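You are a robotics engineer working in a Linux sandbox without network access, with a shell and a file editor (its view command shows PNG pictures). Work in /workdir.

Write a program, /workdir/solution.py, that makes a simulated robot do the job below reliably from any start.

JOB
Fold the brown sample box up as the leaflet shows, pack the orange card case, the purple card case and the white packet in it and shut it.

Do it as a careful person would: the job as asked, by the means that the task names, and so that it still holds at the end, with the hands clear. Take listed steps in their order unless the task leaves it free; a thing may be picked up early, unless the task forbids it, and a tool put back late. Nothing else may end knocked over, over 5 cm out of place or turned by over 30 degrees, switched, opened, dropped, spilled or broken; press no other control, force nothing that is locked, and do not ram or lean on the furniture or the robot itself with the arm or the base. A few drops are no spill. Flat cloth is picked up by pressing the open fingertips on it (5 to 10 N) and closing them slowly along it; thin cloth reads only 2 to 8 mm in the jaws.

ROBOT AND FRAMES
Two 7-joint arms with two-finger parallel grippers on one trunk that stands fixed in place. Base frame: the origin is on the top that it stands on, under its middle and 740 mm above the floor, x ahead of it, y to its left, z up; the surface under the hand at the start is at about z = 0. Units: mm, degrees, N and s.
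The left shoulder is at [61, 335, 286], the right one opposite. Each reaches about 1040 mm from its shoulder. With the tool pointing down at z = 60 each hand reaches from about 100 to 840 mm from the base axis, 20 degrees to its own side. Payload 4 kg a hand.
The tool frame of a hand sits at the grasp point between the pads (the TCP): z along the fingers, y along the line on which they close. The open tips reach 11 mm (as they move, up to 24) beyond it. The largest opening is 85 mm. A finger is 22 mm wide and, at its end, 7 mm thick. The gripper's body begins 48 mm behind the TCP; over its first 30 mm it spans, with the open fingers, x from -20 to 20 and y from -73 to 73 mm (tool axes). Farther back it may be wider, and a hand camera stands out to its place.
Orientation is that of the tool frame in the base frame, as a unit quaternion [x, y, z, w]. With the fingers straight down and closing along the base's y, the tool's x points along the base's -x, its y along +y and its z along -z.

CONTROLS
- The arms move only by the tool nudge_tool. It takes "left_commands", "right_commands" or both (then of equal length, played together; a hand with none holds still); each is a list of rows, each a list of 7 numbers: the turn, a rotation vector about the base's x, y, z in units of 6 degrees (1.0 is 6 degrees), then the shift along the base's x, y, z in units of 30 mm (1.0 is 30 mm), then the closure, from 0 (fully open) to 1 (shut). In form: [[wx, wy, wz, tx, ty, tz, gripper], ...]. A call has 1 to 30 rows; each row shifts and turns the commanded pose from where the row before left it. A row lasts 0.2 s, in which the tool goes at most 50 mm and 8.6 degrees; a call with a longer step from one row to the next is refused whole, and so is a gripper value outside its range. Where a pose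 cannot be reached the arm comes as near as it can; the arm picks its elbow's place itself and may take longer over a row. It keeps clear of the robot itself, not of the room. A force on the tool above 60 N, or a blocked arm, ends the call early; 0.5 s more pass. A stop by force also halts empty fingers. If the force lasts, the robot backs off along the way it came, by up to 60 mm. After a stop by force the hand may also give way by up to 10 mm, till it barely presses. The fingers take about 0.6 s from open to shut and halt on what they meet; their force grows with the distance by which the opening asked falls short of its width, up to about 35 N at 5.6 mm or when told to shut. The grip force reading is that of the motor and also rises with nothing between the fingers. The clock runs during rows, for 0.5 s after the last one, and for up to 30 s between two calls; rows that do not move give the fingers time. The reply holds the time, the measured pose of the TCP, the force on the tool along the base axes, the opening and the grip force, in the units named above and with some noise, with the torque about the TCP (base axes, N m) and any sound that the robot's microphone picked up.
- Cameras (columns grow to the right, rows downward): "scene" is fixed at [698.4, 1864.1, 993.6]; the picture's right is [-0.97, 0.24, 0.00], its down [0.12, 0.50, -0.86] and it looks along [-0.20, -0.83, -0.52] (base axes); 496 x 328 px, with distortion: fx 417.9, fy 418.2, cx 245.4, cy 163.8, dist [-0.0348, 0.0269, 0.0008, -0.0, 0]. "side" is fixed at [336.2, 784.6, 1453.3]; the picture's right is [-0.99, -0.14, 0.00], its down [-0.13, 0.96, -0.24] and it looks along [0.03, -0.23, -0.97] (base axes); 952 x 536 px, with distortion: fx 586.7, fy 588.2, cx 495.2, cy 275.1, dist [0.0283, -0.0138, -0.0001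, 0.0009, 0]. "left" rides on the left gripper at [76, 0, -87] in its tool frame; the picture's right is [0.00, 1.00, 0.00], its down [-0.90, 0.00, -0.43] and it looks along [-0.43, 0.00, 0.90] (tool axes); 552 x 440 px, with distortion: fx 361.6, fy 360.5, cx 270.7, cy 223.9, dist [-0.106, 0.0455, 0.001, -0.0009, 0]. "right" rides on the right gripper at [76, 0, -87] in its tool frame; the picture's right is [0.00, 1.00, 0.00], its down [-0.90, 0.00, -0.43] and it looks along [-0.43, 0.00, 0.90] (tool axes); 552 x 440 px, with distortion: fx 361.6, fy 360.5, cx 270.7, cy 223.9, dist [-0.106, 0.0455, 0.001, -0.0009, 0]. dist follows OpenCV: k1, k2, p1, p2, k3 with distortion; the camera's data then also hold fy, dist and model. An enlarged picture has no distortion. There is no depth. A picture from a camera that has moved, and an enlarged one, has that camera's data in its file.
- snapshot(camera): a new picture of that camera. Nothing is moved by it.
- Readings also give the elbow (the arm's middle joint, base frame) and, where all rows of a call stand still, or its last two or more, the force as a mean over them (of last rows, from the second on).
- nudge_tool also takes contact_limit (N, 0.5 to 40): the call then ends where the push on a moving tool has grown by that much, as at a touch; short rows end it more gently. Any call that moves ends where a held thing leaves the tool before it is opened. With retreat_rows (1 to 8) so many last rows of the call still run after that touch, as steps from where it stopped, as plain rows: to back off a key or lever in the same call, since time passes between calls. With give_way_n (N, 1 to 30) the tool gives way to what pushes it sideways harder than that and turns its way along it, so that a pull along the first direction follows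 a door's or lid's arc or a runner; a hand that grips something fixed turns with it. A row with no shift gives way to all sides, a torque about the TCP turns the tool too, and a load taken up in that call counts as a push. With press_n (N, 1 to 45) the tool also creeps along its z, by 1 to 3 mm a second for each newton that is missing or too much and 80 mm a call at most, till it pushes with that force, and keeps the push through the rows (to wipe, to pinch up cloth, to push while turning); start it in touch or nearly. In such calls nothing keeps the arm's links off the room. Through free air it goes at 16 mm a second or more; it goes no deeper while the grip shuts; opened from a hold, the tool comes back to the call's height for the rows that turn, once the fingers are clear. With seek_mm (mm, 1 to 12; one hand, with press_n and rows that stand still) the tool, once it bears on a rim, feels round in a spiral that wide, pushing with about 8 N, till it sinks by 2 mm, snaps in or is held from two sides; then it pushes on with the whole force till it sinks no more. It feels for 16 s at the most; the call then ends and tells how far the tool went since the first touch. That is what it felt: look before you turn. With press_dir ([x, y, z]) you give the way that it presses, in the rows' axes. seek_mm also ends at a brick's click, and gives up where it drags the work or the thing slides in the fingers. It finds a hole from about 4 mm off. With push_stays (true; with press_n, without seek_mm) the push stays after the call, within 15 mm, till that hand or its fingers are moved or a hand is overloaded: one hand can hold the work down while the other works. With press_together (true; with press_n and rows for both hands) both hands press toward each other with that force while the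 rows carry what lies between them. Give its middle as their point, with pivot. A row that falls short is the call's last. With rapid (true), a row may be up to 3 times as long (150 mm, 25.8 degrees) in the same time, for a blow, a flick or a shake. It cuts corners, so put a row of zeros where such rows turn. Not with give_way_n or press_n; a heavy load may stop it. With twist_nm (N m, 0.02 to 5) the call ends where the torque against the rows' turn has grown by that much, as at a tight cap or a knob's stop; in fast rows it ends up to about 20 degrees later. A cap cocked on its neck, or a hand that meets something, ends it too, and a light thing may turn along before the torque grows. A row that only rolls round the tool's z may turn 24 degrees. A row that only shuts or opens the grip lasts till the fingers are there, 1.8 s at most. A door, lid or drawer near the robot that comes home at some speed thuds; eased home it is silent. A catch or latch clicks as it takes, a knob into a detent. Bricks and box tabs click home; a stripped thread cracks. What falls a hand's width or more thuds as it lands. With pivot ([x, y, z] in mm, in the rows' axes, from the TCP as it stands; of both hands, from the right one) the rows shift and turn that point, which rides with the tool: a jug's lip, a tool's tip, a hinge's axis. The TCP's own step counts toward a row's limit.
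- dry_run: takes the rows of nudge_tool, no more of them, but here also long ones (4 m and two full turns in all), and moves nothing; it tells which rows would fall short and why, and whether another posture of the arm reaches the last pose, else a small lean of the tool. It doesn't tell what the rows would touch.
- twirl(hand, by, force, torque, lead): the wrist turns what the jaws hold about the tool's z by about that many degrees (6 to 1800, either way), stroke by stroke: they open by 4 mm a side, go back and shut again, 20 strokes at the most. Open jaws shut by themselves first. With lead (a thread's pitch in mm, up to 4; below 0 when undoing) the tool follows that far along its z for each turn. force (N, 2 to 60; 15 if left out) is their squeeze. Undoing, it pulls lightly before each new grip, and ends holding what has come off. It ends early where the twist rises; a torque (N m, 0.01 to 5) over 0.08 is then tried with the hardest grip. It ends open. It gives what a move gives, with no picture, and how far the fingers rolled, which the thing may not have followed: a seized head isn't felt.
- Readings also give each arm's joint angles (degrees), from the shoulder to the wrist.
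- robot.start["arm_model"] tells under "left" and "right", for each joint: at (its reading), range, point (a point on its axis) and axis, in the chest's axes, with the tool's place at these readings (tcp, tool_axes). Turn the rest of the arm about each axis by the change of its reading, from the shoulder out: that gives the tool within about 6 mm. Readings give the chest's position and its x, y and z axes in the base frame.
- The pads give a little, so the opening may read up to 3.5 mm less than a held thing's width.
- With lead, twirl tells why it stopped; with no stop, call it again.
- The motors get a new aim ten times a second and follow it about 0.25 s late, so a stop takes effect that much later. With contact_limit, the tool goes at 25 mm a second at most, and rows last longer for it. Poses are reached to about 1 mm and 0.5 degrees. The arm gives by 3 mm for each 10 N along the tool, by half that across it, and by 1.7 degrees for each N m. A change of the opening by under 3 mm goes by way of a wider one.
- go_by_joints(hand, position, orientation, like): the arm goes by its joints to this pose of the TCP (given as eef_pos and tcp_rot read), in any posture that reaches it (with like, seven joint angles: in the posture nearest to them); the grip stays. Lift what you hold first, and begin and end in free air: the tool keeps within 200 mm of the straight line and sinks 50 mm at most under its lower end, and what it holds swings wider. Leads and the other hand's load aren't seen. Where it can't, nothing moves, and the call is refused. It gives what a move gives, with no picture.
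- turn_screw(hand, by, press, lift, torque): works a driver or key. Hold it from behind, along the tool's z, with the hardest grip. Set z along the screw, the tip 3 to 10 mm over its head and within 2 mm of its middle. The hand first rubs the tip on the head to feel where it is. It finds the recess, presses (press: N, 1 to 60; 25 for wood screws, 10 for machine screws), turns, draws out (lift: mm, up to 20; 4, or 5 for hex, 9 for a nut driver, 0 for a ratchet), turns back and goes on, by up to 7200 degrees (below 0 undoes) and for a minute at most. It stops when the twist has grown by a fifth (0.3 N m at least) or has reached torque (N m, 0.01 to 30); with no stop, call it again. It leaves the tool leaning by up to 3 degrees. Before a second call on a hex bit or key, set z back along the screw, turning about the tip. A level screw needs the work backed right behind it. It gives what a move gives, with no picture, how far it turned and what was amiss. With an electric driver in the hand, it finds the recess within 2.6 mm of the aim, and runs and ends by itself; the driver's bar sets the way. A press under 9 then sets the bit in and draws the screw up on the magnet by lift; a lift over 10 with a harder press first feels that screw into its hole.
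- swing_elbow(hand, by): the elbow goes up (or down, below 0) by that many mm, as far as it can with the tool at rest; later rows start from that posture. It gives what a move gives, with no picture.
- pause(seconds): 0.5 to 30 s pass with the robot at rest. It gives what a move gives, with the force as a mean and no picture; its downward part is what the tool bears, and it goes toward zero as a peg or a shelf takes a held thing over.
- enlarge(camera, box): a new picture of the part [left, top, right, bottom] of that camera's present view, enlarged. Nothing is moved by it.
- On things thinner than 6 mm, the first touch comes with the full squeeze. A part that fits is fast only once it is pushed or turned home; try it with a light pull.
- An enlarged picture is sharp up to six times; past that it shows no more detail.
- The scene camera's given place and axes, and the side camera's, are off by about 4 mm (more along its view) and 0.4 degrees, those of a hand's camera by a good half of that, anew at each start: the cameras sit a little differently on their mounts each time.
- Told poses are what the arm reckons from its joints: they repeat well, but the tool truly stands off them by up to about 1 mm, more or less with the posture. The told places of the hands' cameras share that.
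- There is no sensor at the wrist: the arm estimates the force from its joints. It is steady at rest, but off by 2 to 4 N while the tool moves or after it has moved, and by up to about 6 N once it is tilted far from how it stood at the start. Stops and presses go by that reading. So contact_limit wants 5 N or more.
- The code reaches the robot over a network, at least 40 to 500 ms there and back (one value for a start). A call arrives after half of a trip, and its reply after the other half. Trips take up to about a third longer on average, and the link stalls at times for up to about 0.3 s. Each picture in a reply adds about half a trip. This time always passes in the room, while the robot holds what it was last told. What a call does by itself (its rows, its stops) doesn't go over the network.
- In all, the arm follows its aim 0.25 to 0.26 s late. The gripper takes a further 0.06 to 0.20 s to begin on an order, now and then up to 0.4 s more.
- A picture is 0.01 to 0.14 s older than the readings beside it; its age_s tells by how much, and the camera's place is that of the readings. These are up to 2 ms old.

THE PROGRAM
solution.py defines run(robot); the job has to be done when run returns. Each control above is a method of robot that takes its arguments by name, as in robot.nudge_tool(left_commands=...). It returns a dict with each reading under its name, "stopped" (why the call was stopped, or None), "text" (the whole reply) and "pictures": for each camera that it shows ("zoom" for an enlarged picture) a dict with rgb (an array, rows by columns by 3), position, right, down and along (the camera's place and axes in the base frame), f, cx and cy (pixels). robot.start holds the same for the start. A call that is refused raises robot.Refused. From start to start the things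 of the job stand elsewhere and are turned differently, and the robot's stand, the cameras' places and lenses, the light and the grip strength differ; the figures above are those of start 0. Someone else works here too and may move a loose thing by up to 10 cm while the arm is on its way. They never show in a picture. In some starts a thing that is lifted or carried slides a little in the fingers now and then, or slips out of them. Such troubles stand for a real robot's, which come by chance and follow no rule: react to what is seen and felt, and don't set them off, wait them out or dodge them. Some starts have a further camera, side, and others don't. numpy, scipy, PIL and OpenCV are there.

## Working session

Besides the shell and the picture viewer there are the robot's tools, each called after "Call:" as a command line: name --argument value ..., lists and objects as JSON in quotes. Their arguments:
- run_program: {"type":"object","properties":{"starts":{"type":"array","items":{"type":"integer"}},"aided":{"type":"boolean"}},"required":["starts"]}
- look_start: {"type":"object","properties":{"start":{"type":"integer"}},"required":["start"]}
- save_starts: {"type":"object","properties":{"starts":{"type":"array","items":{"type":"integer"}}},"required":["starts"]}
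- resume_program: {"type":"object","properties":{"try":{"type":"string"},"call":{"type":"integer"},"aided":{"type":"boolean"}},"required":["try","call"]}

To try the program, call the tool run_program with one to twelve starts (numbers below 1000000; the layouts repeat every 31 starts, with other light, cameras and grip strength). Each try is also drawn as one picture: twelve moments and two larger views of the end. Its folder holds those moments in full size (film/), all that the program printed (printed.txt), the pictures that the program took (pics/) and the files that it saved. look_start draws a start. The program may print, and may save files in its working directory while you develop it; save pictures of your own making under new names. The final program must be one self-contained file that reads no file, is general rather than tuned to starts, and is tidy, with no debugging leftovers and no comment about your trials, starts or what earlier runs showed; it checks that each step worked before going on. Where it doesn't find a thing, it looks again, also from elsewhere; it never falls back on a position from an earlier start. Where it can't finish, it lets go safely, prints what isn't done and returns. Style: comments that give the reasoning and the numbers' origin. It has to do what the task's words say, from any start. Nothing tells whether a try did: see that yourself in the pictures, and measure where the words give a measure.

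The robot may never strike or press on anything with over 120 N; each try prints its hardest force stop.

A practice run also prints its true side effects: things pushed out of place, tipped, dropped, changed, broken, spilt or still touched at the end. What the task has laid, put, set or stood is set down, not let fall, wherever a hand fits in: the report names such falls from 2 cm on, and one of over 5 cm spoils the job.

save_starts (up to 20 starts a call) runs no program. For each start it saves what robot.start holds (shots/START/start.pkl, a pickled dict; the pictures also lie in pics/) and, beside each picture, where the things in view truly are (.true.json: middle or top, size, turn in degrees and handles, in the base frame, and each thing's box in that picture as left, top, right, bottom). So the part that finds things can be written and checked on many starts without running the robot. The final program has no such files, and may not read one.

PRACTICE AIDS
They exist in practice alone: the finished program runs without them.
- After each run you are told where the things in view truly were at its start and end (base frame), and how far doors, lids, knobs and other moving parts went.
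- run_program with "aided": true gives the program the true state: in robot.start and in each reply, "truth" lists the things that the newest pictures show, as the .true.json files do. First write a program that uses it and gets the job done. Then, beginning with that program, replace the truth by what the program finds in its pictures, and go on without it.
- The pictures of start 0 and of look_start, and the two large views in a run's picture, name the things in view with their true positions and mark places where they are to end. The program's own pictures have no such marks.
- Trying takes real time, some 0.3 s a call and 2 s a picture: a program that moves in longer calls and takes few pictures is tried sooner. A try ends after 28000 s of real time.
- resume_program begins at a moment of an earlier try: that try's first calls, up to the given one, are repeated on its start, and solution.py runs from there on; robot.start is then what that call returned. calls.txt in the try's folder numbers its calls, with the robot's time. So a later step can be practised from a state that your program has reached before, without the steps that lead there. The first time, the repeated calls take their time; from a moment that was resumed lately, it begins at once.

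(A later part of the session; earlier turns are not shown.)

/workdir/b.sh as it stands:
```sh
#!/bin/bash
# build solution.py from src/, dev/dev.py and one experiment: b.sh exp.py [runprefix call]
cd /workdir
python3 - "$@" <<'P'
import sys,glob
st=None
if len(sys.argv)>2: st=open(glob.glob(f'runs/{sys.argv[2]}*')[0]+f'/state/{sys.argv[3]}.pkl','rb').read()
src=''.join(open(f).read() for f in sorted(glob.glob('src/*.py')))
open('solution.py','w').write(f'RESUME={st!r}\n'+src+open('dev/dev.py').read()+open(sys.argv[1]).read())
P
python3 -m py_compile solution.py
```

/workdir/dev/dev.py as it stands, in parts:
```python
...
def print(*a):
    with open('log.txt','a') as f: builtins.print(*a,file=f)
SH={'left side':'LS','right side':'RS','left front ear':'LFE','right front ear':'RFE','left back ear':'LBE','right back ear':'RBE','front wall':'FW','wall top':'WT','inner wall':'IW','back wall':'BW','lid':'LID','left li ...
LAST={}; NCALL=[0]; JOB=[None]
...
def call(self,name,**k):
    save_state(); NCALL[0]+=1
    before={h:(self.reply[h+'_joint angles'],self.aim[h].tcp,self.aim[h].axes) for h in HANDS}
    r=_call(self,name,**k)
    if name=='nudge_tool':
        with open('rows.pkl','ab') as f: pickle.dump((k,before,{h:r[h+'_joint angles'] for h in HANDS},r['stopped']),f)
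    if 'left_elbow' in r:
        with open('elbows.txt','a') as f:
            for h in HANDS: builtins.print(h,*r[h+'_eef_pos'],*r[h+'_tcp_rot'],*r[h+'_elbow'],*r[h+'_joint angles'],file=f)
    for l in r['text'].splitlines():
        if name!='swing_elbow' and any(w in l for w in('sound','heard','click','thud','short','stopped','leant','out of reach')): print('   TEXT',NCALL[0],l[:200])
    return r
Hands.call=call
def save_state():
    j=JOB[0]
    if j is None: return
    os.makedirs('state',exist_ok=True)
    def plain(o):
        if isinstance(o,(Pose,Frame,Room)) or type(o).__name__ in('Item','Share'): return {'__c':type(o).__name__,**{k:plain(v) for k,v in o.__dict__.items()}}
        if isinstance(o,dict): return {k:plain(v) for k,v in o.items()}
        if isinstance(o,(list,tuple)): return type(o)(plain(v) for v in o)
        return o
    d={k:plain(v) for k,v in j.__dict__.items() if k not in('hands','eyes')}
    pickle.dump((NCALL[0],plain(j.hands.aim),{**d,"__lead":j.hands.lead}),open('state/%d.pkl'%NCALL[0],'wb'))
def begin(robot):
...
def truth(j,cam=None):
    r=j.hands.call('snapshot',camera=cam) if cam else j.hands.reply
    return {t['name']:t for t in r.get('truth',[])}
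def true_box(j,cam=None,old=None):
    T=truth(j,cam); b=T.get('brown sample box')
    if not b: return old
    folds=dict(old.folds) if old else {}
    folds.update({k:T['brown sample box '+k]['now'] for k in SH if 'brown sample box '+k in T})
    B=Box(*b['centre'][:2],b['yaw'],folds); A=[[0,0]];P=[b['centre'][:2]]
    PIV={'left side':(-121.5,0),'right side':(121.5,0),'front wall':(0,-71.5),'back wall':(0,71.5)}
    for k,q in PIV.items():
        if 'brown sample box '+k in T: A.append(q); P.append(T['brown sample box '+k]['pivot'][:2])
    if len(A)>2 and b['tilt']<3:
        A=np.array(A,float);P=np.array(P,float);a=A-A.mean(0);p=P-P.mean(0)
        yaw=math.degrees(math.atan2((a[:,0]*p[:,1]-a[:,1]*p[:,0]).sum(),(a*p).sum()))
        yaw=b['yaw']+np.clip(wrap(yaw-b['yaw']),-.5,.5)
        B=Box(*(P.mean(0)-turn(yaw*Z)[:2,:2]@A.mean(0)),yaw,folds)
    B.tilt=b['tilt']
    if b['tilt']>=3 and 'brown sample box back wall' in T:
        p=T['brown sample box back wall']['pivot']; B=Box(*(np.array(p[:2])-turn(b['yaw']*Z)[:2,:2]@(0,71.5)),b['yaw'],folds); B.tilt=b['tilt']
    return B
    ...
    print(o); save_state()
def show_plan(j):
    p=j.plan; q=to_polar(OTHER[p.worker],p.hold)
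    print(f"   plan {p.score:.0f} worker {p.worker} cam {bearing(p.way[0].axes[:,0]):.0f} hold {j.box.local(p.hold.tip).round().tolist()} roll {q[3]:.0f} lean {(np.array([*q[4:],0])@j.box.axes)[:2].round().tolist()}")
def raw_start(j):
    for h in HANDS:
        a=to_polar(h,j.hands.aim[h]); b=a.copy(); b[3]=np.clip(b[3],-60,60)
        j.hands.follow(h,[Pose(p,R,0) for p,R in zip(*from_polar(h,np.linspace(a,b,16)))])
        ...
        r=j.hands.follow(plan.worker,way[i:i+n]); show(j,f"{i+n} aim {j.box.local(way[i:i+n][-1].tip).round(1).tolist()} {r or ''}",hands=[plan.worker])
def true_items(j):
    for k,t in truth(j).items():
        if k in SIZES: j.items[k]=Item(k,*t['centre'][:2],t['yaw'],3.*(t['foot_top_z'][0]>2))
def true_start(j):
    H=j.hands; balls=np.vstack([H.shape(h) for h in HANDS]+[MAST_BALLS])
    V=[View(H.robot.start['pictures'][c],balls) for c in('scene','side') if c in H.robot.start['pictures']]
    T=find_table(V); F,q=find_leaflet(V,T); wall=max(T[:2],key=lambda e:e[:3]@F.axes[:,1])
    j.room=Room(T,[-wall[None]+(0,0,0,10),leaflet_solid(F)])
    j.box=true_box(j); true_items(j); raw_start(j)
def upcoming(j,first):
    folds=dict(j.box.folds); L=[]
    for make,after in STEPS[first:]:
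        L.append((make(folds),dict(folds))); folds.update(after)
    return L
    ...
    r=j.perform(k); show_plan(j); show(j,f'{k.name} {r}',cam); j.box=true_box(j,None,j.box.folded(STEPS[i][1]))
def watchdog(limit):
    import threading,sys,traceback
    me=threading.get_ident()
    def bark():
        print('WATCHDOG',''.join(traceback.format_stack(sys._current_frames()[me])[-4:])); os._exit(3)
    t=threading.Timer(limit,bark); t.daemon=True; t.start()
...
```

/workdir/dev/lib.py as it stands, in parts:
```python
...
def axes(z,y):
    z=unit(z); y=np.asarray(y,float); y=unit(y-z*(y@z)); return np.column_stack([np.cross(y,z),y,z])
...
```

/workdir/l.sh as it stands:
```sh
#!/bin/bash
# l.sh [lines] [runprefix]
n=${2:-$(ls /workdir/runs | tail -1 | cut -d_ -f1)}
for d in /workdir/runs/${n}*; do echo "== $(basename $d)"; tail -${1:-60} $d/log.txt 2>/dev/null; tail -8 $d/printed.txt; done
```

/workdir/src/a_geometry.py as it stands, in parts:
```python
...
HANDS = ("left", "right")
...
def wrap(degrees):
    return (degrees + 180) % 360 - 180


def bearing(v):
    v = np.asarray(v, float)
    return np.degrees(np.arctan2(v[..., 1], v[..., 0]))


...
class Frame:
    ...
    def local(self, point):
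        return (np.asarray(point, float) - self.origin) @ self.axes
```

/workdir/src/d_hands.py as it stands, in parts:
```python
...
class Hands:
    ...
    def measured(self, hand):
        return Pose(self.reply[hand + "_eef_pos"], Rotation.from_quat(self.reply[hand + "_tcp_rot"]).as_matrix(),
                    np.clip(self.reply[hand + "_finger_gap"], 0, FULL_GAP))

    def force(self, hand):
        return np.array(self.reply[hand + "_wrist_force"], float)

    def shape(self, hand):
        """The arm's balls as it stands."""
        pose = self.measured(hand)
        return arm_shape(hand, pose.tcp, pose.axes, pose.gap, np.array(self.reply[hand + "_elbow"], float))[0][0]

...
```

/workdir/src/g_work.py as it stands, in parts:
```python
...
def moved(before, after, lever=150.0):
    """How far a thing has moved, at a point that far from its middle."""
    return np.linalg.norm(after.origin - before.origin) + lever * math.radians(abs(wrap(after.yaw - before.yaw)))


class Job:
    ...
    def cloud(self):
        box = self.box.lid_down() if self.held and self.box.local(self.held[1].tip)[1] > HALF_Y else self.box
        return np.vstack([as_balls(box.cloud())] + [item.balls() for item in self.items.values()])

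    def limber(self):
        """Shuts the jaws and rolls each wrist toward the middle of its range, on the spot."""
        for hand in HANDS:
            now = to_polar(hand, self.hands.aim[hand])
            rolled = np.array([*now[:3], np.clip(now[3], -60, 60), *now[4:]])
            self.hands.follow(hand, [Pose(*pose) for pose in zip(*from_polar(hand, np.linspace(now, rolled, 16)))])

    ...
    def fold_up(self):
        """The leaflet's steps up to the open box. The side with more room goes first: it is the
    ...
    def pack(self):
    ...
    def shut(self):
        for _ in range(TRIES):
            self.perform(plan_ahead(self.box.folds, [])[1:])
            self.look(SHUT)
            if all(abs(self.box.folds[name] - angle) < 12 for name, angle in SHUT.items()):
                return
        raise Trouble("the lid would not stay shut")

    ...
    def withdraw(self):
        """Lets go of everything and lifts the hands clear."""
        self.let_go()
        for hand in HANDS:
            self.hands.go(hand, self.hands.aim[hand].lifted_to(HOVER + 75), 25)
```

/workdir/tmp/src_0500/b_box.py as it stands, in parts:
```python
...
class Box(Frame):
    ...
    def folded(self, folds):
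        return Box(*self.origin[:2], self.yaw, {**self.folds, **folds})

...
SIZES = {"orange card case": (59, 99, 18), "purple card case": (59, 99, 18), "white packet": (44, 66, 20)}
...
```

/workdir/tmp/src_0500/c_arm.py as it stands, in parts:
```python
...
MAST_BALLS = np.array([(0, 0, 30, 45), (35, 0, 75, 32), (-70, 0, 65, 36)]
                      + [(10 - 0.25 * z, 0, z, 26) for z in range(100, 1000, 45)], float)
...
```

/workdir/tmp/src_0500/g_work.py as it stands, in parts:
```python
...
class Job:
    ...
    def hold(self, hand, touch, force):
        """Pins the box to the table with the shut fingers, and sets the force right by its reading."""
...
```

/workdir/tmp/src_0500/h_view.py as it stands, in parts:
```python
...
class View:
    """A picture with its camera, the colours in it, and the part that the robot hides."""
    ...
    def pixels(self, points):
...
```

```bash
cd /workdir && python3 - <<'P'
s=open('dev/dev.py').read()
a=s.index('def show_plan(j):'); b=s.index('def true_items(j):')
s=s[:a]+s[b:]
a=s.index('def upcoming(j,first):'); b=s.index('def watchdog')
s=s[:a]+s[b:]
s=s.replace("j.box=true_box(j); true_items(j); raw_start(j)","j.box=true_box(j); true_items(j)")
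s=s.replace("def true_box(j,cam=None,old=None):\n    T=truth(j,cam); b=","def true_box(j,cam=None,old=None,T=None):\n    T=T or truth(j,cam); b=")
s=s.replace("def true_items(j):\n    for k,t in truth(j).items():\n        if k in SIZES:","def true_items(j,T=None):\n    for k,t in (T or truth(j)).items():\n        if k in SIZES and (T is None or k in j.items):")
s=s.replace("    def plain(o):\n        if isinstance(o,(Pose,Frame,Room)) or type(o).__name__ in('Item','Share'): return {'__c':type(o).__name__,**{k:plain(v) for k,v in o.__dict__.items()}}\n        if isinstance(o,dict): return {k:plain(v) for k,v in o.items()}\n        if isinstance(o,(list,tuple)): return type(o)(plain(v) for v in o)\n        return o\n","")
s=s.replace("def save_state():","""def plain(o):
    if isinstance(o,(Pose,Frame,Room)) or type(o).__name__ in('Item','Share'): return {'__c':type(o).__name__,**{k:plain(v) for k,v in o.__dict__.items()}}
    if isinstance(o,dict): return {k:plain(v) for k,v in o.items()}
    if isinstance(o,(list,tuple)): return type(o)(plain(v) for v in o)
    return o
def save_state():""")
s=s.replace("    save_state(); NCALL[0]+=1\n","    if name not in('snapshot','enlarge'): save_state()\n    NCALL[0]+=1\n")
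s=s.replace("    if name=='nudge_tool':\n        with open('rows.pkl','ab') as f: pickle.dump((k,before,{h:r[h+'_joint angles'] for h in HANDS},r['stopped']),f)\n","")
s=s.replace("    before={h:(self.reply[h+'_joint angles'],self.aim[h].tcp,self.aim[h].axes) for h in HANDS}\n","")
a=s.index("    if 'left_elbow' in r:"); b=s.index("    for l in r['text']")
s=s[:a]+s[b:]
s=s.replace("def watchdog(limit):",'''def brief(B): return f"box {B.origin[:2].round(1).tolist()} y{B.yaw:.1f}"+(f" TILT{B.tilt}" if getattr(B,'tilt',0) else '')+' '+' '.join(f'{SH[k]}={v:.0f}' for k,v in B.folds.items() if k in SH and abs(v-LAST.get(k,0))>=1.5)
def true_look(j,expected=()):
    H=j.hands; pics={}; T={}; prior=plain(dict(box=j.box,items=j.items,held=j.held,expected=dict(expected)))
    balls=np.vstack([H.shape(h) for h in HANDS]+[MAST_BALLS])
    for c in('scene','side'):
        if c in H.robot.start['pictures']:
            v=View(H.robot.start['pictures'][c],[]); px=v.pixels(j.box.cloud()); m=60*v.focus[0]/np.linalg.norm(v.position-j.box.origin)
            r=H.call('enlarge',camera=c,box=[int(x) for x in(*np.maximum(px.min(0)-m,0),*np.minimum(px.max(0)+m,v.size))])
            pics[c]=r['pictures']['zoom']; T.update({t['name']:t for t in r.get('truth',[])})
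    for c in HANDS:
        r=H.call('snapshot',camera=c); pics[c]=r['pictures'][c]; T.update({t['name']:t for t in r.get('truth',[])})
    B=true_box(j,None,j.box.folded(dict(expected)),T)
    was=dict(j.items); true_items(j,T)
    for k in was:
        if moved(was[k],j.items[k],0)>3: print(f'   {k} was {was[k].origin.round().tolist()} now {j.items[k].origin.round().tolist()} y{j.items[k].yaw:.0f} tilt {T[k]["tilt"]} z {T[k]["foot_top_z"]}')
    print(f"[{NCALL[0]}] look t={H.reply['clock']:.0f} d{j.box.local(B.origin)[:2].round(1).tolist()} {wrap(B.yaw-j.box.yaw):.1f} "+brief(B)+(' held f'+str((H.force(j.held[0])@B.axes).round().astype(int).tolist()) if j.held else '')); LAST.update(B.folds)
    j.box=B
    os.makedirs('looks',exist_ok=True)
    pickle.dump(dict(pics={c:{**p,'rgb':cv2.imencode('.png',np.asarray(p['rgb'])[...,:3])[1]} for c,p in pics.items()},balls=balls,prior=prior,truth=T,box=plain(B),items=plain(j.items),
        hands={h:plain(H.measured(h)) for h in HANDS},room=plain(j.room)),open('looks/%04d.pkl'%NCALL[0],'wb'))
def talk(cls,name,fmt,after=None):
    f=getattr(cls,name)
    def g(j,*a,**k):
        t=time.process_time()
        if fmt: print(f'[{NCALL[0]}] '+fmt(j,*a,**k))
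        r=f(j,*a,**k)
        if after: print(f'[{NCALL[0]}] '+after(j,r,*a,**k)+f' cpu {time.process_time()-t:.0f}')
        return r
    setattr(cls,name,g)
def r1(v): return np.round(v).astype(int).tolist()
talk(Job,'prepare',lambda j,u:f'== {u[0][0].name}',lambda j,p,u:f'   plan {p.score:.0f} worker {p.worker} cam {bearing(p.legs[0][0].axes[:,0]):.0f} hold {r1(p.hold.tip)} z{np.round(p.hold.axes[:,2],2).tolist()}')
talk(Job,'back_off',lambda j,h:f'   BACK OFF {h} {j.hands.reply["stopped"]} at {r1(j.box.local(j.hands.measured(h).tip))} f{r1(j.hands.force(h)@j.box.axes)}')
talk(Job,'slide',lambda j,t,h,g,b:f'-- slide to {r1(t.origin[:2])} y{t.yaw:.0f} by {h} at {r1(g.tip)}')
talk(Job,'carry',lambda j,n,h,g,t:f'-- carry {n} by {h} from {r1(j.items[n].origin)} to {r1(t.origin)} y{t.yaw:.0f} z{np.round(g.axes[:,2],2).tolist()}')
talk(Job,'make_way',lambda j,h,*a:f'   make way {h}')
def watchdog(limit):''')
open('dev/dev.py','w').write(s)
P
cat > dev/f1.py <<'P'
LIMIT=3000
Job.look=true_look
def main(robot):
    j=begin(robot); true_start(j); j.limber()
    try:
        j.fold_up(); j.pack(); j.shut(); print('DONE')
    finally:
        print('cpu',time.process_time()); j.withdraw()
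P
./b.sh dev/f1.py; sed -n 1,40p dev/dev.py
```

```text
# ---- development only
import builtins, os, pickle, time
def print(*a):
    with open('log.txt','a') as f: builtins.print(*a,file=f)
SH={'left side':'LS','right side':'RS','left front ear':'LFE','right front ear':'RFE','left back ear':'LBE','right back ear':'RBE','front wall':'FW','wall top':'WT','inner wall':'IW','back wall':'BW','lid':'LID','left lid wing':'LW','right lid wing':'RW','lid flap':'FL'}
LAST={}; NCALL=[0]; JOB=[None]
_call=Hands.call
def call(self,name,**k):
    if name not in('snapshot','enlarge'): save_state()
    NCALL[0]+=1
    r=_call(self,name,**k)
    for l in r['text'].splitlines():
        if name!='swing_elbow' and any(w in l for w in('sound','heard','click','thud','short','stopped','leant','out of reach')): print('   TEXT',NCALL[0],l[:200])
    return r
Hands.call=call
def plain(o):
    if isinstance(o,(Pose,Frame,Room)) or type(o).__name__ in('Item','Share'): return {'__c':type(o).__name__,**{k:plain(v) for k,v in o.__dict__.items()}}
    if isinstance(o,dict): return {k:plain(v) for k,v in o.items()}
    if isinstance(o,(list,tuple)): return type(o)(plain(v) for v in o)
    return o
def save_state():
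    j=JOB[0]
    if j is None: return
    os.makedirs('state',exist_ok=True)
    d={k:plain(v) for k,v in j.__dict__.items() if k not in('hands','eyes')}
    pickle.dump((NCALL[0],plain(j.hands.aim),{**d,"__lead":j.hands.lead}),open('state/%d.pkl'%NCALL[0],'wb'))
def begin(robot):
    j=Job(robot); JOB[0]=j
    if RESUME:
        def back(o):
            if isinstance(o,dict) and '__c' in o:
                x=object.__new__(globals()[o['__c']]); x.__dict__.update({k:back(v) for k,v in o.items() if k!='__c'}); return x
            if isinstance(o,dict): return {k:back(v) for k,v in o.items()}
            if isinstance(o,(list,tuple)): return type(o)(back(v) for v in o)
            return o
        NCALL[0],aim,d=pickle.loads(RESUME); j.hands.aim=back(aim); j.hands.lead=d.pop("__lead",j.hands.lead); j.__dict__.update(back(d))
    return j
def truth(j,cam=None):
    r=j.hands.call('snapshot',camera=cam) if cam else j.hands.reply
```

Call:
run_program --starts '[26,0,7,3]' --aided true

```text
start 26: the program ran to its end; ended at 331 s after 244 calls; force stops 0; side effects: none; picture: runs/055_start26/film.png
truly, at the start (base frame, mm): brown sample box middle [218.0, 77.0, 2.0], turned 172.0 degrees; orange card case middle [474.0, -4.0, 9.0], turned -36.0 degrees; brown sample box inside top [218.0, 75.0, 3.0], turned 172.0 degrees; purple card case middle [364.0, -264.0, 9.0], turned -152.0 degrees; white packet middle [483.0, -217.0, 10.0], turned -101.0 degrees; brown sample box left front ear middle [374.0, 152.0, 2.0], turned to -0.0 degrees (shut 90.0, open 0.0); brown sample box left side middle [361.0, 56.0, 2.0], turned to 0.0 degrees (shut 90.0, open 0.0); brown sample box left back ear middle [347.0, -36.0, 2.0], turned to 0.0 degrees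 (shut 90.0, open 0.0); brown sample box front wall middle [231.0, 170.0, 2.0], turned to -0.0 degrees (shut 90.0, open 0.0); brown sample box wall top middle [235.0, 196.0, 2.0], turned to -0.0 degrees (shut 90.0, open 0.0); brown sample box inner wall middle [239.0, 221.0, 2.0], turned to -0.0 degrees (shut 90.0, open 0.0); brown sample box left lid wing middle [324.0, -127.0, 2.0], turned to 0.0 degrees (shut 90.0, open 0.0); brown sample box back wall middle [204.0, -16.0, 2.0], turned to -0.0 degrees (shut 90.0, open 0.0); brown sample box lid flap middle [179.0, -188.0, 2.0], turned to 0.0 degrees (shut 90.0, open 0.0); brown sample box lid middle [191.0, -104.0, 2.0], turned to -0.0 degrees (shut 90.0, open 0.0); brown sample box right front ear middle [89.0, 194.0, 2.0], turned to -0.0 degrees (shut 90.0, open 0.0)
truly, at the end (base frame, mm): brown sample box middle [448.0, -111.0, 2.0], turned 179.0 degrees; orange card case middle [704.0, -271.0, 9.0], turned -69.0 degrees; brown sample box inside top [448.0, -113.0, 3.0], turned 179.0 degrees; purple card case middle [354.0, -516.0, 9.0], turned 164.0 degrees; white packet middle [494.0, -514.0, 10.0], turned -139.0 degrees; brown sample box inner wall middle [450.0, -28.0, 62.0], turned to 14.6 degrees (shut 90.0, open 0.0); brown sample box wall top middle [450.0, -15.0, 41.0], turned to 56.3 degrees (shut 90.0, open 0.0); brown sample box front wall middle [450.0, -27.0, 20.0], turned to 53.9 degrees (shut 90.0, open 0.0); brown sample box lid middle [443.0, -295.0, 2.0], turned to 0.0 degrees (shut 90.0, open 0.0); brown sample box right front ear middle [348.0, -35.0, 31.0], turned to 79.2 degrees (shut 90.0, open 0.0); brown sample box left front ear middle [551.0, -41.0, 31.0], turned to 80.2 degrees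 (shut 90.0, open 0.0); brown sample box lid flap middle [441.0, -379.0, 2.0], turned to 0.2 degrees (shut 90.0, open 0.0); brown sample box right side middle [320.0, -108.0, 23.0], turned to 73.2 degrees (shut 90.0, open 0.0); brown sample box back wall middle [445.0, -206.0, 2.0], turned to -0.0 degrees (shut 90.0, open 0.0); brown sample box left side middle [576.0, -115.0, 23.0], turned to 72.7 degrees (shut 90.0, open 0.0); brown sample box left lid wing middle [577.0, -301.0, 2.0], turned to 0.3 degrees (shut 90.0, open 0.0)
truly, parts that move: brown sample box left front ear turns from 90 (shut) to 0 (open) degrees: -0 at the start, -7.2 to 123.1 on the way, 80.2 at the end; brown sample box left side turns from 90 (shut) to 0 (open) degrees: 0 at the start, 0 to 92.2 on the way, 72.7 at the end; brown sample box left back ear turns from 90 (shut) to 0 (open) degrees: 0 at the start, -7.2 to 0.1 on the way, -7.1 at the end; brown sample box front wall turns from 90 (shut) to 0 (open) degrees: -0 at the start, -0.1 to 86 on the way, 53.9 at the end; brown sample box wall top turns from 90 (shut) to 0 (open) degrees: -0 at the start, -0 to 88.3 on the way, 56.3 at the end; brown sample box inner wall turns from 90 (shut) to 0 (open) degrees: -0 at the start, -0 to 25.3 on the way, 14.6 at the end; brown sample box left lid wing turns from 90 (shut) to 0 (open) degrees: 0 at the start, 0 to 0.3 on the way, 0.3 at the end; brown sample box back wall turns from 90 (shut) to 0 (open) degrees: -0 at the start, -0.1 to 0.3 on the way, -0 at the end

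start 0: the program ran to its end; ended at 190 s after 196 calls; force stops 0; side effects: none; picture: runs/055_start0/film.png
truly, at the start (base frame, mm): brown sample box middle [246.0, 448.0, 2.0], turned -115.0 degrees; orange card case middle [462.0, 703.0, 9.0], turned 139.0 degrees; brown sample box inside top [247.0, 447.0, 3.0], turned -115.0 degrees; purple card case middle [647.0, 402.0, 9.0], turned -30.0 degrees; white packet middle [598.0, 247.0, 10.0], turned -86.0 degrees; leaflet middle [349.0, -71.0, 133.0], turned -148.0 degrees; brown sample box left lid wing middle [471.0, 492.0, 2.0], turned to 0.0 degrees (shut 90.0, open 0.0); brown sample box lid middle [412.0, 371.0, 2.0], turned to -0.0 degrees (shut 90.0, open 0.0); brown sample box left back ear middle [391.0, 540.0, 2.0], turned to 0.0 degrees (shut 90.0, open 0.0); brown sample box back wall middle [331.0, 409.0, 2.0], turned to -0.0 degrees (shut 90.0, open 0.0); brown sample box lid flap middle [489.0, 336.0, 2.0], turned to 0.0 degrees (shut 90.0, open 0.0); brown sample box left side middle [306.0, 579.0, 2.0], turned to 0.0 degrees (shut 90.0, open 0.0); brown sample box right lid wing middle [358.0, 248.0, 2.0], turned to 0.0 degrees (shut 90.0, open 0.0); brown sample box right back ear middle [270.0, 278.0, 2.0], turned to 0.0 degrees (shut 90.0, open 0.0); brown sample box left front ear middle [218.0, 619.0, 2.0], turned to -0.0 degrees (shut 90.0, open 0.0); brown sample box front wall middle [160.0, 488.0, 2.0], turned to -0.0 degrees (shut 90.0, open 0.0)
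truly, at the end (base frame, mm): brown sample box middle [478.0, 473.0, 2.0], turned 169.0 degrees; orange card case middle [531.0, 780.0, 9.0], turned 140.0 degrees; brown sample box inside top [477.0, 471.0, 3.0], turned 169.0 degrees; purple card case middle [739.0, 394.0, 9.0], turned -31.0 degrees; white packet middle [704.0, 255.0, 10.0], turned -84.0 degrees; brown sample box right side middle [344.0, 498.0, 19.0], turned to 51.2 degrees (shut 90.0, open 0.0); brown sample box left side middle [619.0, 445.0, 2.0], turned to 0.2 degrees (shut 90.0, open 0.0); brown sample box right back ear middle [327.0, 406.0, 19.0], turned to 0.0 degrees (shut 90.0, open 0.0); brown sample box back wall middle [460.0, 380.0, 2.0], turned to 0.1 degrees (shut 90.0, open 0.0); brown sample box left back ear middle [601.0, 353.0, 2.0], turned to 1.2 degrees (shut 90.0, open 0.0); brown sample box left front ear middle [637.0, 540.0, 2.0], turned to 0.8 degrees (shut 90.0, open 0.0); brown sample box right front ear middle [361.0, 593.0, 17.0], turned to -5.3 degrees (shut 90.0, open 0.0); brown sample box front wall middle [495.0, 565.0, 2.0], turned to 0.4 degrees (shut 90.0, open 0.0); brown sample box lid middle [443.0, 293.0, 2.0], turned to -0.1 degrees (shut 90.0, open 0.0); brown sample box wall top middle [500.0, 591.0, 2.0], turned to -0.0 degrees (shut 90.0, open 0.0); brown sample box right lid wing middle [311.0, 315.0, 2.0], turned to 0.1 degrees (shut 90.0, open 0.0)
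truly, parts that move: brown sample box left lid wing turns from 90 (shut) to 0 (open) degrees: 0 at the start, 0 to 0.2 on the way, 0.2 at the end; brown sample box lid turns from 90 (shut) to 0 (open) degrees: -0 at the start, -0.6 to 1.2 on the way, -0.1 at the end; brown sample box left back ear turns from 90 (shut) to 0 (open) degrees: 0 at the start, 0 to 1.3 on the way, 1.2 at the end; brown sample box back wall turns from 90 (shut) to 0 (open) degrees: -0 at the start, -1.5 to 1.3 on the way, 0.1 at the end; brown sample box lid flap turns from 90 (shut) to 0 (open) degrees: 0 at the start, 0 to 0 on the way, 0 at the end; brown sample box left side turns from 90 (shut) to 0 (open) degrees: 0 at the start, 0 to 0.2 on the way, 0.2 at the end; brown sample box right lid wing turns from 90 (shut) to 0 (open) degrees: 0 at the start, 0 to 0.1 on the way, 0.1 at the end; brown sample box right back ear turns from 90 (shut) to 0 (open) degrees: 0 at the start, 0 to 0 on the way, 0 at the end

start 7: the program ran to its end; ended at 19 s after 6 calls; force stops 0; side effects: none; picture: runs/055_start7/film.png
truly, at the start (base frame, mm): brown sample box middle [259.0, -411.0, 2.0], turned -54.0 degrees; orange card case middle [107.0, -51.0, 9.0], turned -44.0 degrees; brown sample box inside top [261.0, -410.0, 3.0], turned -54.0 degrees; purple card case middle [166.0, -138.0, 9.0], turned -13.0 degrees; white packet middle [299.0, 54.0, 10.0], turned -118.0 degrees; brown sample box right back ear middle [420.0, -472.0, 2.0], turned to 0.0 degrees (shut 90.0, open 0.0); brown sample box right side middle [344.0, -528.0, 2.0], turned to 0.0 degrees (shut 90.0, open 0.0); brown sample box right lid wing middle [489.0, -410.0, 2.0], turned to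 0.0 degrees (shut 90.0, open 0.0); brown sample box left lid wing middle [331.0, -193.0, 2.0], turned to 0.0 degrees (shut 90.0, open 0.0); brown sample box right front ear middle [266.0, -584.0, 2.0], turned to -0.0 degrees (shut 90.0, open 0.0); brown sample box back wall middle [336.0, -356.0, 2.0], turned to -0.0 degrees (shut 90.0, open 0.0); brown sample box left back ear middle [250.0, -239.0, 2.0], turned to 0.0 degrees (shut 90.0, open 0.0); brown sample box lid flap middle [476.0, -253.0, 2.0], turned to 0.0 degrees (shut 90.0, open 0.0); brown sample box lid middle [408.0, -303.0, 2.0], turned to -0.0 degrees (shut 90.0, open 0.0); brown sample box front wall middle [183.0, -466.0, 2.0], turned to -0.0 degrees (shut 90.0, open 0.0); leaflet middle [720.0, -263.0, 133.0], turned -55.0 degrees
truly, at the end (base frame, mm): brown sample box middle [259.0, -411.0, 2.0], turned -54.0 degrees; orange card case middle [107.0, -51.0, 9.0], turned -44.0 degrees; brown sample box inside top [261.0, -410.0, 3.0], turned -54.0 degrees; purple card case middle [166.0, -138.0, 9.0], turned -13.0 degrees; white packet middle [299.0, 54.0, 10.0], turned -118.0 degrees; brown sample box left side middle [175.0, -294.0, 2.0], turned to 0.0 degrees (shut 90.0, open 0.0); brown sample box left back ear middle [250.0, -239.0, 2.0], turned to 0.0 degrees (shut 90.0, open 0.0); brown sample box left front ear middle [96.0, -351.0, 2.0], turned to -0.0 degrees (shut 90.0, open 0.0); brown sample box right side middle [344.0, -528.0, 2.0], turned to 0.0 degrees (shut 90.0, open 0.0); brown sample box front wall middle [183.0, -466.0, 2.0], turned to -0.0 degrees (shut 90.0, open 0.0); brown sample box right front ear middle [266.0, -584.0, 2.0], turned to -0.0 degrees (shut 90.0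, open 0.0); brown sample box wall top middle [162.0, -481.0, 2.0], turned to -0.0 degrees (shut 90.0, open 0.0); brown sample box inner wall middle [141.0, -496.0, 2.0], turned to -0.0 degrees (shut 90.0, open 0.0); brown sample box back wall middle [336.0, -356.0, 2.0], turned to -0.0 degrees (shut 90.0, open 0.0); brown sample box right back ear middle [420.0, -472.0, 2.0], turned to 0.0 degrees (shut 90.0, open 0.0); brown sample box left lid wing middle [331.0, -193.0, 2.0], turned to 0.0 degrees (shut 90.0, open 0.0)
truly, parts that move: brown sample box right back ear turns from 90 (shut) to 0 (open) degrees: 0 at the start, 0 to 0 on the way, 0 at the end; brown sample box right side turns from 90 (shut) to 0 (open) degrees: 0 at the start, 0 to 0 on the way, 0 at the end; brown sample box right lid wing turns from 90 (shut) to 0 (open) degrees: 0 at the start, 0 to 0 on the way, 0 at the end; brown sample box left lid wing turns from 90 (shut) to 0 (open) degrees: 0 at the start, 0 to 0 on the way, 0 at the end; brown sample box right front ear turns from 90 (shut) to 0 (open) degrees: -0 at the start, -0 to -0 on the way, -0 at the end; brown sample box back wall turns from 90 (shut) to 0 (open) degrees: -0 at the start, -0 to -0 on the way, -0 at the end; brown sample box left back ear turns from 90 (shut) to 0 (open) degrees: 0 at the start, 0 to 0 on the way, 0 at the end; brown sample box lid flap turns from 90 (shut) to 0 (open) degrees: 0 at the start, 0 to 0 on the way, 0 at the end

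start 3: the program ran to its end; ended at 208 s after 138 calls; force stops 0; side effects: none; picture: runs/055_start3/film.png
truly, at the start (base frame, mm): brown sample box middle [197.0, -139.0, 2.0], turned 168.0 degrees; orange card case middle [466.0, -113.0, 9.0], turned 131.0 degrees; brown sample box inside top [197.0, -141.0, 3.0], turned 168.0 degrees; purple card case middle [458.0, -284.0, 9.0], turned -84.0 degrees; white packet middle [272.0, -491.0, 10.0], turned 158.0 degrees; brown sample box left front ear middle [358.0, -74.0, 2.0], turned to -0.0 degrees (shut 90.0, open 0.0); brown sample box left side middle [339.0, -169.0, 2.0], turned to 0.0 degrees (shut 90.0, open 0.0); brown sample box left lid wing middle [290.0, -349.0, 2.0], turned to 0.0 degrees (shut 90.0, open 0.0); brown sample box inner wall middle [228.0, 3.0, 2.0], turned to -0.0 degrees (shut 90.0, open 0.0); brown sample box wall top middle [222.0, -21.0, 2.0], turned to -0.0 degrees (shut 90.0, open 0.0)
truly, at the end (base frame, mm): brown sample box middle [354.0, -136.0, 2.0], turned -142.0 degrees; orange card case middle [705.0, -374.0, 9.0], turned 99.0 degrees; brown sample box inside top [355.0, -137.0, 3.0], turned -142.0 degrees; purple card case middle [530.0, -514.0, 9.0], turned -112.0 degrees; white packet middle [272.0, -491.0, 10.0], turned 158.0 degrees; brown sample box right side middle [253.0, -215.0, 23.0], turned to 72.9 degrees (shut 90.0, open 0.0); brown sample box left side middle [467.0, -46.0, 2.0], turned to 0.0 degrees (shut 90.0, open 0.0); brown sample box right front ear middle [190.0, -142.0, 22.0], turned to -9.5 degrees (shut 90.0, open 0.0); brown sample box front wall middle [295.0, -62.0, 2.0], turned to 0.1 degrees (shut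 90.0, open 0.0); brown sample box left back ear middle [525.0, -120.0, 2.0], turned to 1.0 degrees (shut 90.0, open 0.0); brown sample box wall top middle [279.0, -41.0, 2.0], turned to -0.0 degrees (shut 90.0, open 0.0); brown sample box left front ear middle [407.0, 30.0, 2.0], turned to 0.9 degrees (shut 90.0, open 0.0); brown sample box right back ear middle [308.0, -291.0, 22.0], turned to -9.5 degrees (shut 90.0, open 0.0); brown sample box inner wall middle [264.0, -22.0, 2.0], turned to -0.0 degrees (shut 90.0, open 0.0); brown sample box back wall middle [412.0, -210.0, 2.0], turned to 0.0 degrees (shut 90.0, open 0.0); brown sample box left lid wing middle [574.0, -198.0, 2.0], turned to 0.0 degrees (shut 90.0, open 0.0)
truly, parts that move: brown sample box left front ear turns from 90 (shut) to 0 (open) degrees: -0 at the start, -0 to 0.9 on the way, 0.9 at the end; brown sample box left side turns from 90 (shut) to 0 (open) degrees: 0 at the start, 0 to 0.1 on the way, 0 at the end; brown sample box left lid wing turns from 90 (shut) to 0 (open) degrees: 0 at the start, 0 to 0 on the way, 0 at the end; brown sample box inner wall turns from 90 (shut) to 0 (open) degrees: -0 at the start, -0 to -0 on the way, -0 at the end; brown sample box wall top turns from 90 (shut) to 0 (open) degrees: -0 at the start, -0 to -0 on the way, -0 at the end; brown sample box front wall turns from 90 (shut) to 0 (open) degrees: -0 at the start, -0 to 0.1 on the way, 0.1 at the end; brown sample box back wall turns from 90 (shut) to 0 (open) degrees: -0 at the start, -0 to 0.1 on the way, 0 at the end; brown sample box right side turns from 90 (shut) to 0 (open) degrees: 0 at the start, 0 to 89.9 on the way, 72.9 at the end
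```

```bash
cd /workdir; ./l.sh 70 | cut -c1-220
```

```text
== 055_start0
[2] == right side
[9] look t=18 d[-0.1, -0.1] -0.0 box [245.6, 448.0] y-114.6 
[14] look t=21 d[0.0, 0.0] 0.0 box [245.6, 448.0] y-114.6  held f[1, 2, 32]
[14]    plan 9 worker right cam 172 hold [-55, -25, 6] z[0.23, 0.06, -0.97] cpu 1
[20] look t=33 d[-4.0, -0.9] 0.7 box [246.4, 452.0] y-114.0 RS=81 RFE=-35 held f[-3, -3, 30]
[20] == left side
[20] -- slide to [479, 476] y167 by right at [122, 30, 16]
[20] -- carry orange card case by left from [462, 703, 0] to [530, 780, 0] y140 z[0.0, 0.0, -1.0]
[21]    make way right
[27] look t=53 d[-0.2, 0.5] 0.2 box [246.9, 452.0] y-113.8 
[35] look t=60 d[0.0, 0.0] 0.0 box [246.9, 452.0] y-113.8 
[42] look t=66 d[0.2, -0.2] 0.2 box [246.6, 451.9] y-113.6 
[42] -- carry purple card case by left from [647, 402, 0] to [740, 395, 0] y-32 z[0.0, 0.0, -1.0]
[47] look t=69 d[-0.4, -0.2] 0.1 box [246.6, 452.4] y-113.5 
[55] look t=76 d[0.0, 0.0] -0.1 box [246.6, 452.3] y-113.6 
[62] look t=82 d[0.0, 0.0] 0.0 box [246.6, 452.3] y-113.6 
[62] -- carry white packet by left from [598, 247, 0] to [705, 255, 0] y-84 z[0.0, 0.0, -1.0]
[67] look t=85 d[0.0, 0.0] 0.0 box [246.6, 452.3] y-113.6 
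[75] look t=92 d[0.0, 0.0] 0.0 box [246.6, 452.3] y-113.6 
[82] look t=97 d[0.0, 0.0] 0.0 box [246.6, 452.3] y-113.6 
[88] look t=103 d[-0.0, -0.1] 0.1 box [246.6, 452.4] y-113.5 
   TEXT 92 right hand out of reach, approached as far as the arm can: row 2 (row 2: the arm would meet the other arm; short by 7.0 mm and 0.0 degrees)
[96] look t=116 d[-1.1, 5.4] 1.5 box [479.0, 470.0] y168.6 TILT2 RS=54 RFE=-23
[96]    make way left
[104] look t=123 d[0.0, 0.0] -0.0 box [479.0, 470.0] y168.6 TILT2 
   TEXT 105 stopped in row 9 (right hand): the arm was blocked; the commanded pose is now the measured one
[110] look t=128 d[0.1, -0.4] 0.2 box [479.0, 470.4] y168.8 RS=52 RFE=-6
[116] look t=131 d[0.0, 0.0] 0.0 box [479.0, 470.4] y168.8 
   TEXT 117 stopped in row 9 (right hand): the arm was blocked; the commanded pose is now the measured one
[122] look t=136 d[0.3, -0.5] -0.2 box [478.8, 471.0] y168.7 
[128] look t=139 d[0.0, 0.0] 0.0 box [478.8, 471.0] y168.7 
   TEXT 129 stopped in row 9 (right hand): the arm was blocked; the commanded pose is now the measured one
[134] look t=144 d[0.8, 0.2] -0.0 box [478.0, 471.0] y168.6 
[140] look t=147 d[0.0, 0.0] 0.0 box [478.0, 471.0] y168.6 
   TEXT 141 stopped in row 9 (right hand): the arm was blocked; the commanded pose is now the measured one
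[146] look t=152 d[0.1, -0.4] 0.2 box [478.0, 471.4] y168.8 
[152] look t=155 d[0.0, 0.0] 0.0 box [478.0, 471.4] y168.8 
   TEXT 153 stopped in row 9 (right hand): the arm was blocked; the commanded pose is now the measured one
[158] look t=161 d[0.0, -0.2] 0.0 box [478.0, 471.6] y168.8 
[164] look t=164 d[0.0, 0.0] 0.0 box [478.0, 471.6] y168.8 
   TEXT 165 stopped in row 9 (right hand): the arm was blocked; the commanded pose is now the measured one
[170] look t=169 d[0.3, -0.4] 0.3 box [477.8, 472.0] y169.1 
[176] look t=173 d[0.0, 0.0] 0.0 box [477.8, 472.0] y169.1 
   TEXT 177 stopped in row 9 (right hand): the arm was blocked; the commanded pose is now the measured one
[182] look t=178 d[0.0, -0.2] 0.0 box [477.8, 472.2] y169.1 
[188] look t=181 d[0.0, 0.0] 0.0 box [477.8, 472.2] y169.1 
   TEXT 189 stopped in row 9 (right hand): the arm was blocked; the commanded pose is now the measured one
[194] look t=186 d[0.3, -0.4] 0.2 box [477.6, 472.6] y169.3 
cpu 19.242917664
Traceback (most recent call last):
  File "solution.py", line 1725, in run
    try: main(robot)
         ~~~~^^^^^^^
  File "solution.py", line 1732, in main
    j.fold_up(); j.pack(); j.shut(); print('DONE')
    ~~~~~~~~~^^
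  File "solution.py", line 1308, in fold_up
    self.perform(upcoming)
    ~~~~~~~~~~~~^^^^^^^^^^
  File "solution.py", line 1281, in perform
    plan = self.prepare(upcoming)
  File "solution.py", line 1706, in g
    r=f(j,*a,**k)
  File "solution.py", line 1277, in prepare
    raise Trouble(f"the box would not stay put for the {stroke.name}")
<run_path>.Trouble: the box would not stay put for the left side

== 055_start26
[42] -- carry purple card case by right from [364, -264, 0] to [355, -515, 0] y-196 z[0.0, 0.5, -0.87]
[47] look t=92 d[0.0, 0.0] 0.0 box [218.0, 77.2] y171.8 
[55] look t=100 d[0.0, 0.0] 0.0 box [218.0, 77.2] y171.8 
   purple card case was [357.0, -506.0, 0.0] now [354.0, -516.0, 0.0] y164 tilt 0 z [0.0, 18.0]
[62] look t=106 d[0.0, 0.0] 0.0 box [218.0, 77.2] y171.8 
[62] -- carry white packet by right from [483, -217, 0] to [495, -515, 0] y-139 z[0.0, 0.0, -1.0]
[67] look t=111 d[0.0, 0.0] 0.0 box [218.0, 77.2] y171.8 
[75] look t=119 d[0.0, 0.0] 0.0 box [218.0, 77.2] y171.8 
[82] look t=125 d[0.0, 0.0] 0.0 box [218.0, 77.2] y171.8 
[88] look t=132 d[0.0, 0.0] 0.0 box [218.0, 77.2] y171.8 
[96] look t=144 d[-0.5, 0.1] -0.3 box [448.0, -111.0] y178.2 
[102] look t=150 d[0.0, 0.0] 0.0 box [448.0, -111.0] y178.2 
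[107] look t=153 d[0.0, 0.0] 0.0 box [448.0, -111.0] y178.2  held f[0, 0, 37]
[107]    plan 34 worker left cam 85 hold [-55, 25, 3] z[0.0, 0.0, -1.0] cpu 58
[113] look t=166 d[0.0, 0.0] 0.0 box [448.0, -111.0] y178.2  held f[-1, 0, 37]
[113] == right side
[119] look t=170 d[0.0, 0.0] 0.0 box [448.0, -111.0] y178.2  held f[-1, 0, 37]
[119]    plan 42 worker left cam 85 hold [-55, 25, 3] z[0.0, 0.0, -1.0] cpu 0
[125] look t=183 d[-0.4, -0.0] -0.1 box [448.4, -111.0] y178.1 RS=73 RFE=-9 RBE=-9 held f[-1, -1, 37]
[125] == left front ear
[132] look t=191 d[0.0, -0.0] -0.0 box [448.4, -111.0] y178.1 
[137] look t=194 d[0.0, 0.0] 0.0 box [448.4, -111.0] y178.1  held f[2, 2, 21]
[137]    plan 35 worker left cam 135 hold [-60, 160, 3] z[0.0, 0.0, -1.0] cpu 0
[143] look t=203 d[1.2, 0.7] 0.4 box [447.1, -111.7] y178.4 LS=67 LFE=79 held f[2, 2, 21]
[143] == right front ear
[149] look t=208 d[-0.5, -0.1] -0.2 box [447.6, -111.6] y178.3  held f[2, 2, 20]
[149]    plan 42 worker left cam 90 hold [-60, 160, 3] z[0.0, 0.0, -1.0] cpu 0
[155] look t=217 d[-0.2, -0.0] 0.1 box [447.8, -111.6] y178.4 RS=65 RFE=79 held f[0, 2, 20]
[155] == front wall
[162] look t=225 d[0.0, 0.0] 0.0 box [447.8, -111.6] y178.4 
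[167] look t=229 d[0.6, 0.0] 0.0 box [447.2, -111.6] y178.4  held f[1, 2, 41]
[167]    plan 31 worker left cam -175 hold [-70, 35, 5] z[0.11, -0.21, -0.97] cpu 0
[173] look t=242 d[-0.2, 0.8] 0.5 box [447.4, -112.4] y178.8 FW=53 WT=14 LS=63 RS=62 held f[1, 1, 42]
[173] == inner wall
[181] look t=252 d[0.1, -0.1] -0.0 box [447.3, -112.3] y178.8 
[186] look t=255 d[0.0, 0.0] 0.0 box [447.3, -112.3] y178.8  held f[1, 1, 43]
[186]    plan 31 worker left cam 90 hold [0, 185, 6] z[0.21, -0.12, -0.97] cpu 0
[193] look t=274 d[0.0, -0.3] 0.0 box [447.3, -112.0] y178.8 FW=49 WT=56 IW=9 LS=90 RS=90 held f[0, 1, 43]
[193] == inner wall
[199] look t=277 d[0.0, 0.0] 0.0 box [447.3, -112.0] y178.8  held f[0, 1, 43]
[199]    plan 39 worker left cam 90 hold [0, 185, 6] z[0.21, -0.12, -0.97] cpu 0
   TEXT 200 stopped in row 30 (left hand): the arm was blocked; the commanded pose is now the measured one
[200]    BACK OFF left stopped in row 30 (left hand): the arm was blocked; the commanded pose is now the measured one at [2, -29, 43] f[0, -1, 5]
[206] look t=289 d[-0.1, -0.2] -0.2 box [447.4, -111.8] y178.6 FW=54 LS=73 RS=73
[206] == inner wall
[212] look t=293 d[0.1, -0.1] 0.2 box [447.3, -111.7] y178.8 
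[217] look t=297 d[0.0, 0.0] 0.0 box [447.3, -111.7] y178.8  held f[2, 2, 43]
[217]    plan 31 worker left cam 90 hold [0, 185, 6] z[0.21, -0.12, -0.97] cpu 0
   TEXT 218 stopped in row 30 (left hand): the arm was blocked; the commanded pose is now the measured one
[218]    BACK OFF left stopped in row 30 (left hand): the arm was blocked; the commanded pose is now the measured one at [1, -29, 43] f[1, -1, 6]
[224] look t=309 d[-0.3, -0.1] 0.0 box [447.6, -111.6] y178.8 IW=12
[224] == inner wall
[230] look t=313 d[-0.1, 0.1] -0.0 box [447.7, -111.7] y178.8 
[235] look t=316 d[0.0, 0.0] 0.0 box [447.7, -111.7] y178.8  held f[1, -1, 45]
[235]    plan 31 worker left cam 90 hold [0, 185, 6] z[0.21, -0.12, -0.97] cpu 0
   TEXT 236 stopped in row 30 (left hand): the arm was blocked; the commanded pose is now the measured one
[236]    BACK OFF left stopped in row 30 (left hand): the arm was blocked; the commanded pose is now the measured one at [2, -28, 43] f[2, 0, 7]
[242] look t=328 d[0.1, -0.3] 0.0 box [447.6, -111.4] y178.8 IW=15
cpu 69.994670793
Traceback (most recent call last):
  File "solution.py", line 1725, in run
    try: main(robot)
         ~~~~^^^^^^^
  File "solution.py", line 1732, in main
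    j.fold_up(); j.pack(); j.shut(); print('DONE')
    ~~~~~~~~~^^
  File "solution.py", line 1313, in fold_up
    raise Trouble(f"the {upcoming[0][0].name} would not fold")
<run_path>.Trouble: the inner wall would not fold

== 055_start3
[2] == right side
[4]    make way right
[13] look t=28 d[-0.4, -0.1] 0.1 box [197.4, -139.0] y168.1 
[18] look t=31 d[0.0, 0.0] 0.0 box [197.4, -139.0] y168.1  held f[1, 0, 35]
[18]    plan 32 worker left cam 85 hold [-20, -25, 6] z[0.11, 0.21, -0.97] cpu 1
[24] look t=44 d[-0.6, -0.1] -0.1 box [198.0, -139.0] y168.1 RS=73 RFE=-10 RBE=-10 held f[-1, -1, 35]
[24] == left side
[24] -- slide to [354, -134] y-141 by left at [122, 0, 16]
[24] -- carry orange card case by right from [466, -113, 0] to [705, -375, 0] y99 z[0.0, 0.0, -1.0]
[31] look t=80 d[0.0, 0.0] 0.0 box [198.0, -139.0] y168.1 
[39] look t=88 d[0.0, 0.0] 0.0 box [198.0, -139.0] y168.1 
[46] look t=94 d[0.0, 0.0] 0.0 box [198.0, -139.0] y168.1 
[46] -- carry purple card case by right from [458, -284, 0] to [530, -515, 0] y-112 z[0.0, -0.26, -0.97]
[51] look t=98 d[0.0, 0.0] 0.0 box [198.0, -139.0] y168.1 
[59] look t=105 d[0.0, 0.1] -0.1 box [198.0, -139.1] y168.0 
   purple card case was [534.0, -517.0, 0.0] now [530.0, -514.0, 0.0] y-112 tilt 0 z [0.0, 18.0]
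[66] look t=111 d[-0.0, -0.1] 0.1 box [198.0, -139.0] y168.1 
[72] look t=114 d[0.0, 0.0] 0.0 box [198.0, -139.0] y168.1 
[80] look t=125 d[-0.0, 1.1] -0.7 box [354.6, -134.8] y-141.6 
[87] look t=132 d[0.0, 0.0] 0.0 box [354.6, -134.8] y-141.6 
[92] look t=135 d[0.0, 0.0] 0.0 box [354.6, -134.8] y-141.6  held f[1, -2, 42]
[92]    plan 35 worker right cam -172 hold [55, -25, 3] z[0.0, 0.0, -1.0] cpu 34
[98] look t=149 d[0.0, 0.0] 0.0 box [354.6, -134.8] y-141.6  held f[1, -2, 42]
[98] == left side
[105] look t=154 d[-0.2, 0.1] 0.1 box [354.8, -134.8] y-141.5  held f[0, 0, 38]
[105]    plan 43 worker right cam -172 hold [55, -25, 3] z[0.0, 0.0, -1.0] cpu 0
[111] look t=167 d[0.2, -0.1] -0.1 box [354.6, -134.8] y-141.6  held f[0, 1, 36]
[111] == left side
[117] look t=170 d[0.0, 0.0] 0.0 box [354.6, -134.8] y-141.6  held f[-1, -1, 42]
[117]    plan 43 worker right cam -172 hold [55, -25, 3] z[0.0, 0.0, -1.0] cpu 0
[123] look t=183 d[1.2, 0.3] 0.1 box [353.8, -135.8] y-141.5  held f[0, -1, 41]
[123] == left side
[129] look t=187 d[0.0, 0.0] 0.0 box [353.8, -135.8] y-141.5  held f[0, 0, 41]
[129]    plan 43 worker right cam -172 hold [55, -25, 3] z[0.0, 0.0, -1.0] cpu 0
[135] look t=200 d[0.2, -0.1] -0.1 box [353.6, -135.8] y-141.6  held f[0, -1, 40]
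cpu 41.644805254
   TEXT 137 left hand out of reach, approached as far as the arm can: row 3 (row 3: the arm would meet the other arm; short by 8.0 mm and 0.0 degrees)
Traceback (most recent call last):
  File "solution.py", line 1725, in run
    try: main(robot)
         ~~~~^^^^^^^
  File "solution.py", line 1732, in main
    j.fold_up(); j.pack(); j.shut(); print('DONE')
    ~~~~~~~~~^^
  File "solution.py", line 1313, in fold_up
    raise Trouble(f"the {upcoming[0][0].name} would not fold")
<run_path>.Trouble: the left side would not fold

== 055_start7
[2] == left side
   TEXT 4 left hand out of reach, approached as far as the arm can: row 9 (row 9: the arm would meet the robot's body; short by 5.0 mm and 1.0 degrees)
cpu 2.442968632
   TEXT 5 left hand out of reach, approached as far as the arm can: row 2 (row 2: the arm would meet the other arm; short by 11.0 mm and 0.0 degrees)
Traceback (most recent call last):
  File "solution.py", line 1725, in run
    try: main(robot)
         ~~~~^^^^^^^
  File "solution.py", line 1732, in main
    j.fold_up(); j.pack(); j.shut(); print('DONE')
    ~~~~~~~~~^^
  File "solution.py", line 1308, in fold_up
    self.perform(upcoming)
    ~~~~~~~~~~~~^^^^^^^^^^
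  File "solution.py", line 1281, in perform
    plan = self.prepare(upcoming)
  File "solution.py", line 1706, in g
    r=f(j,*a,**k)
  File "solution.py", line 1265, in prepare
    self.travel(plan.worker, keys[0])
    ~~~~~~~~~~~^^^^^^^^^^^^^^^^^^^^^^
  File "solution.py", line 1190, in travel
    raise Trouble(f"the {hand} hand was stopped on its way: {stop}")
<run_path>.Trouble: the left hand was stopped on its way: out of reach
```

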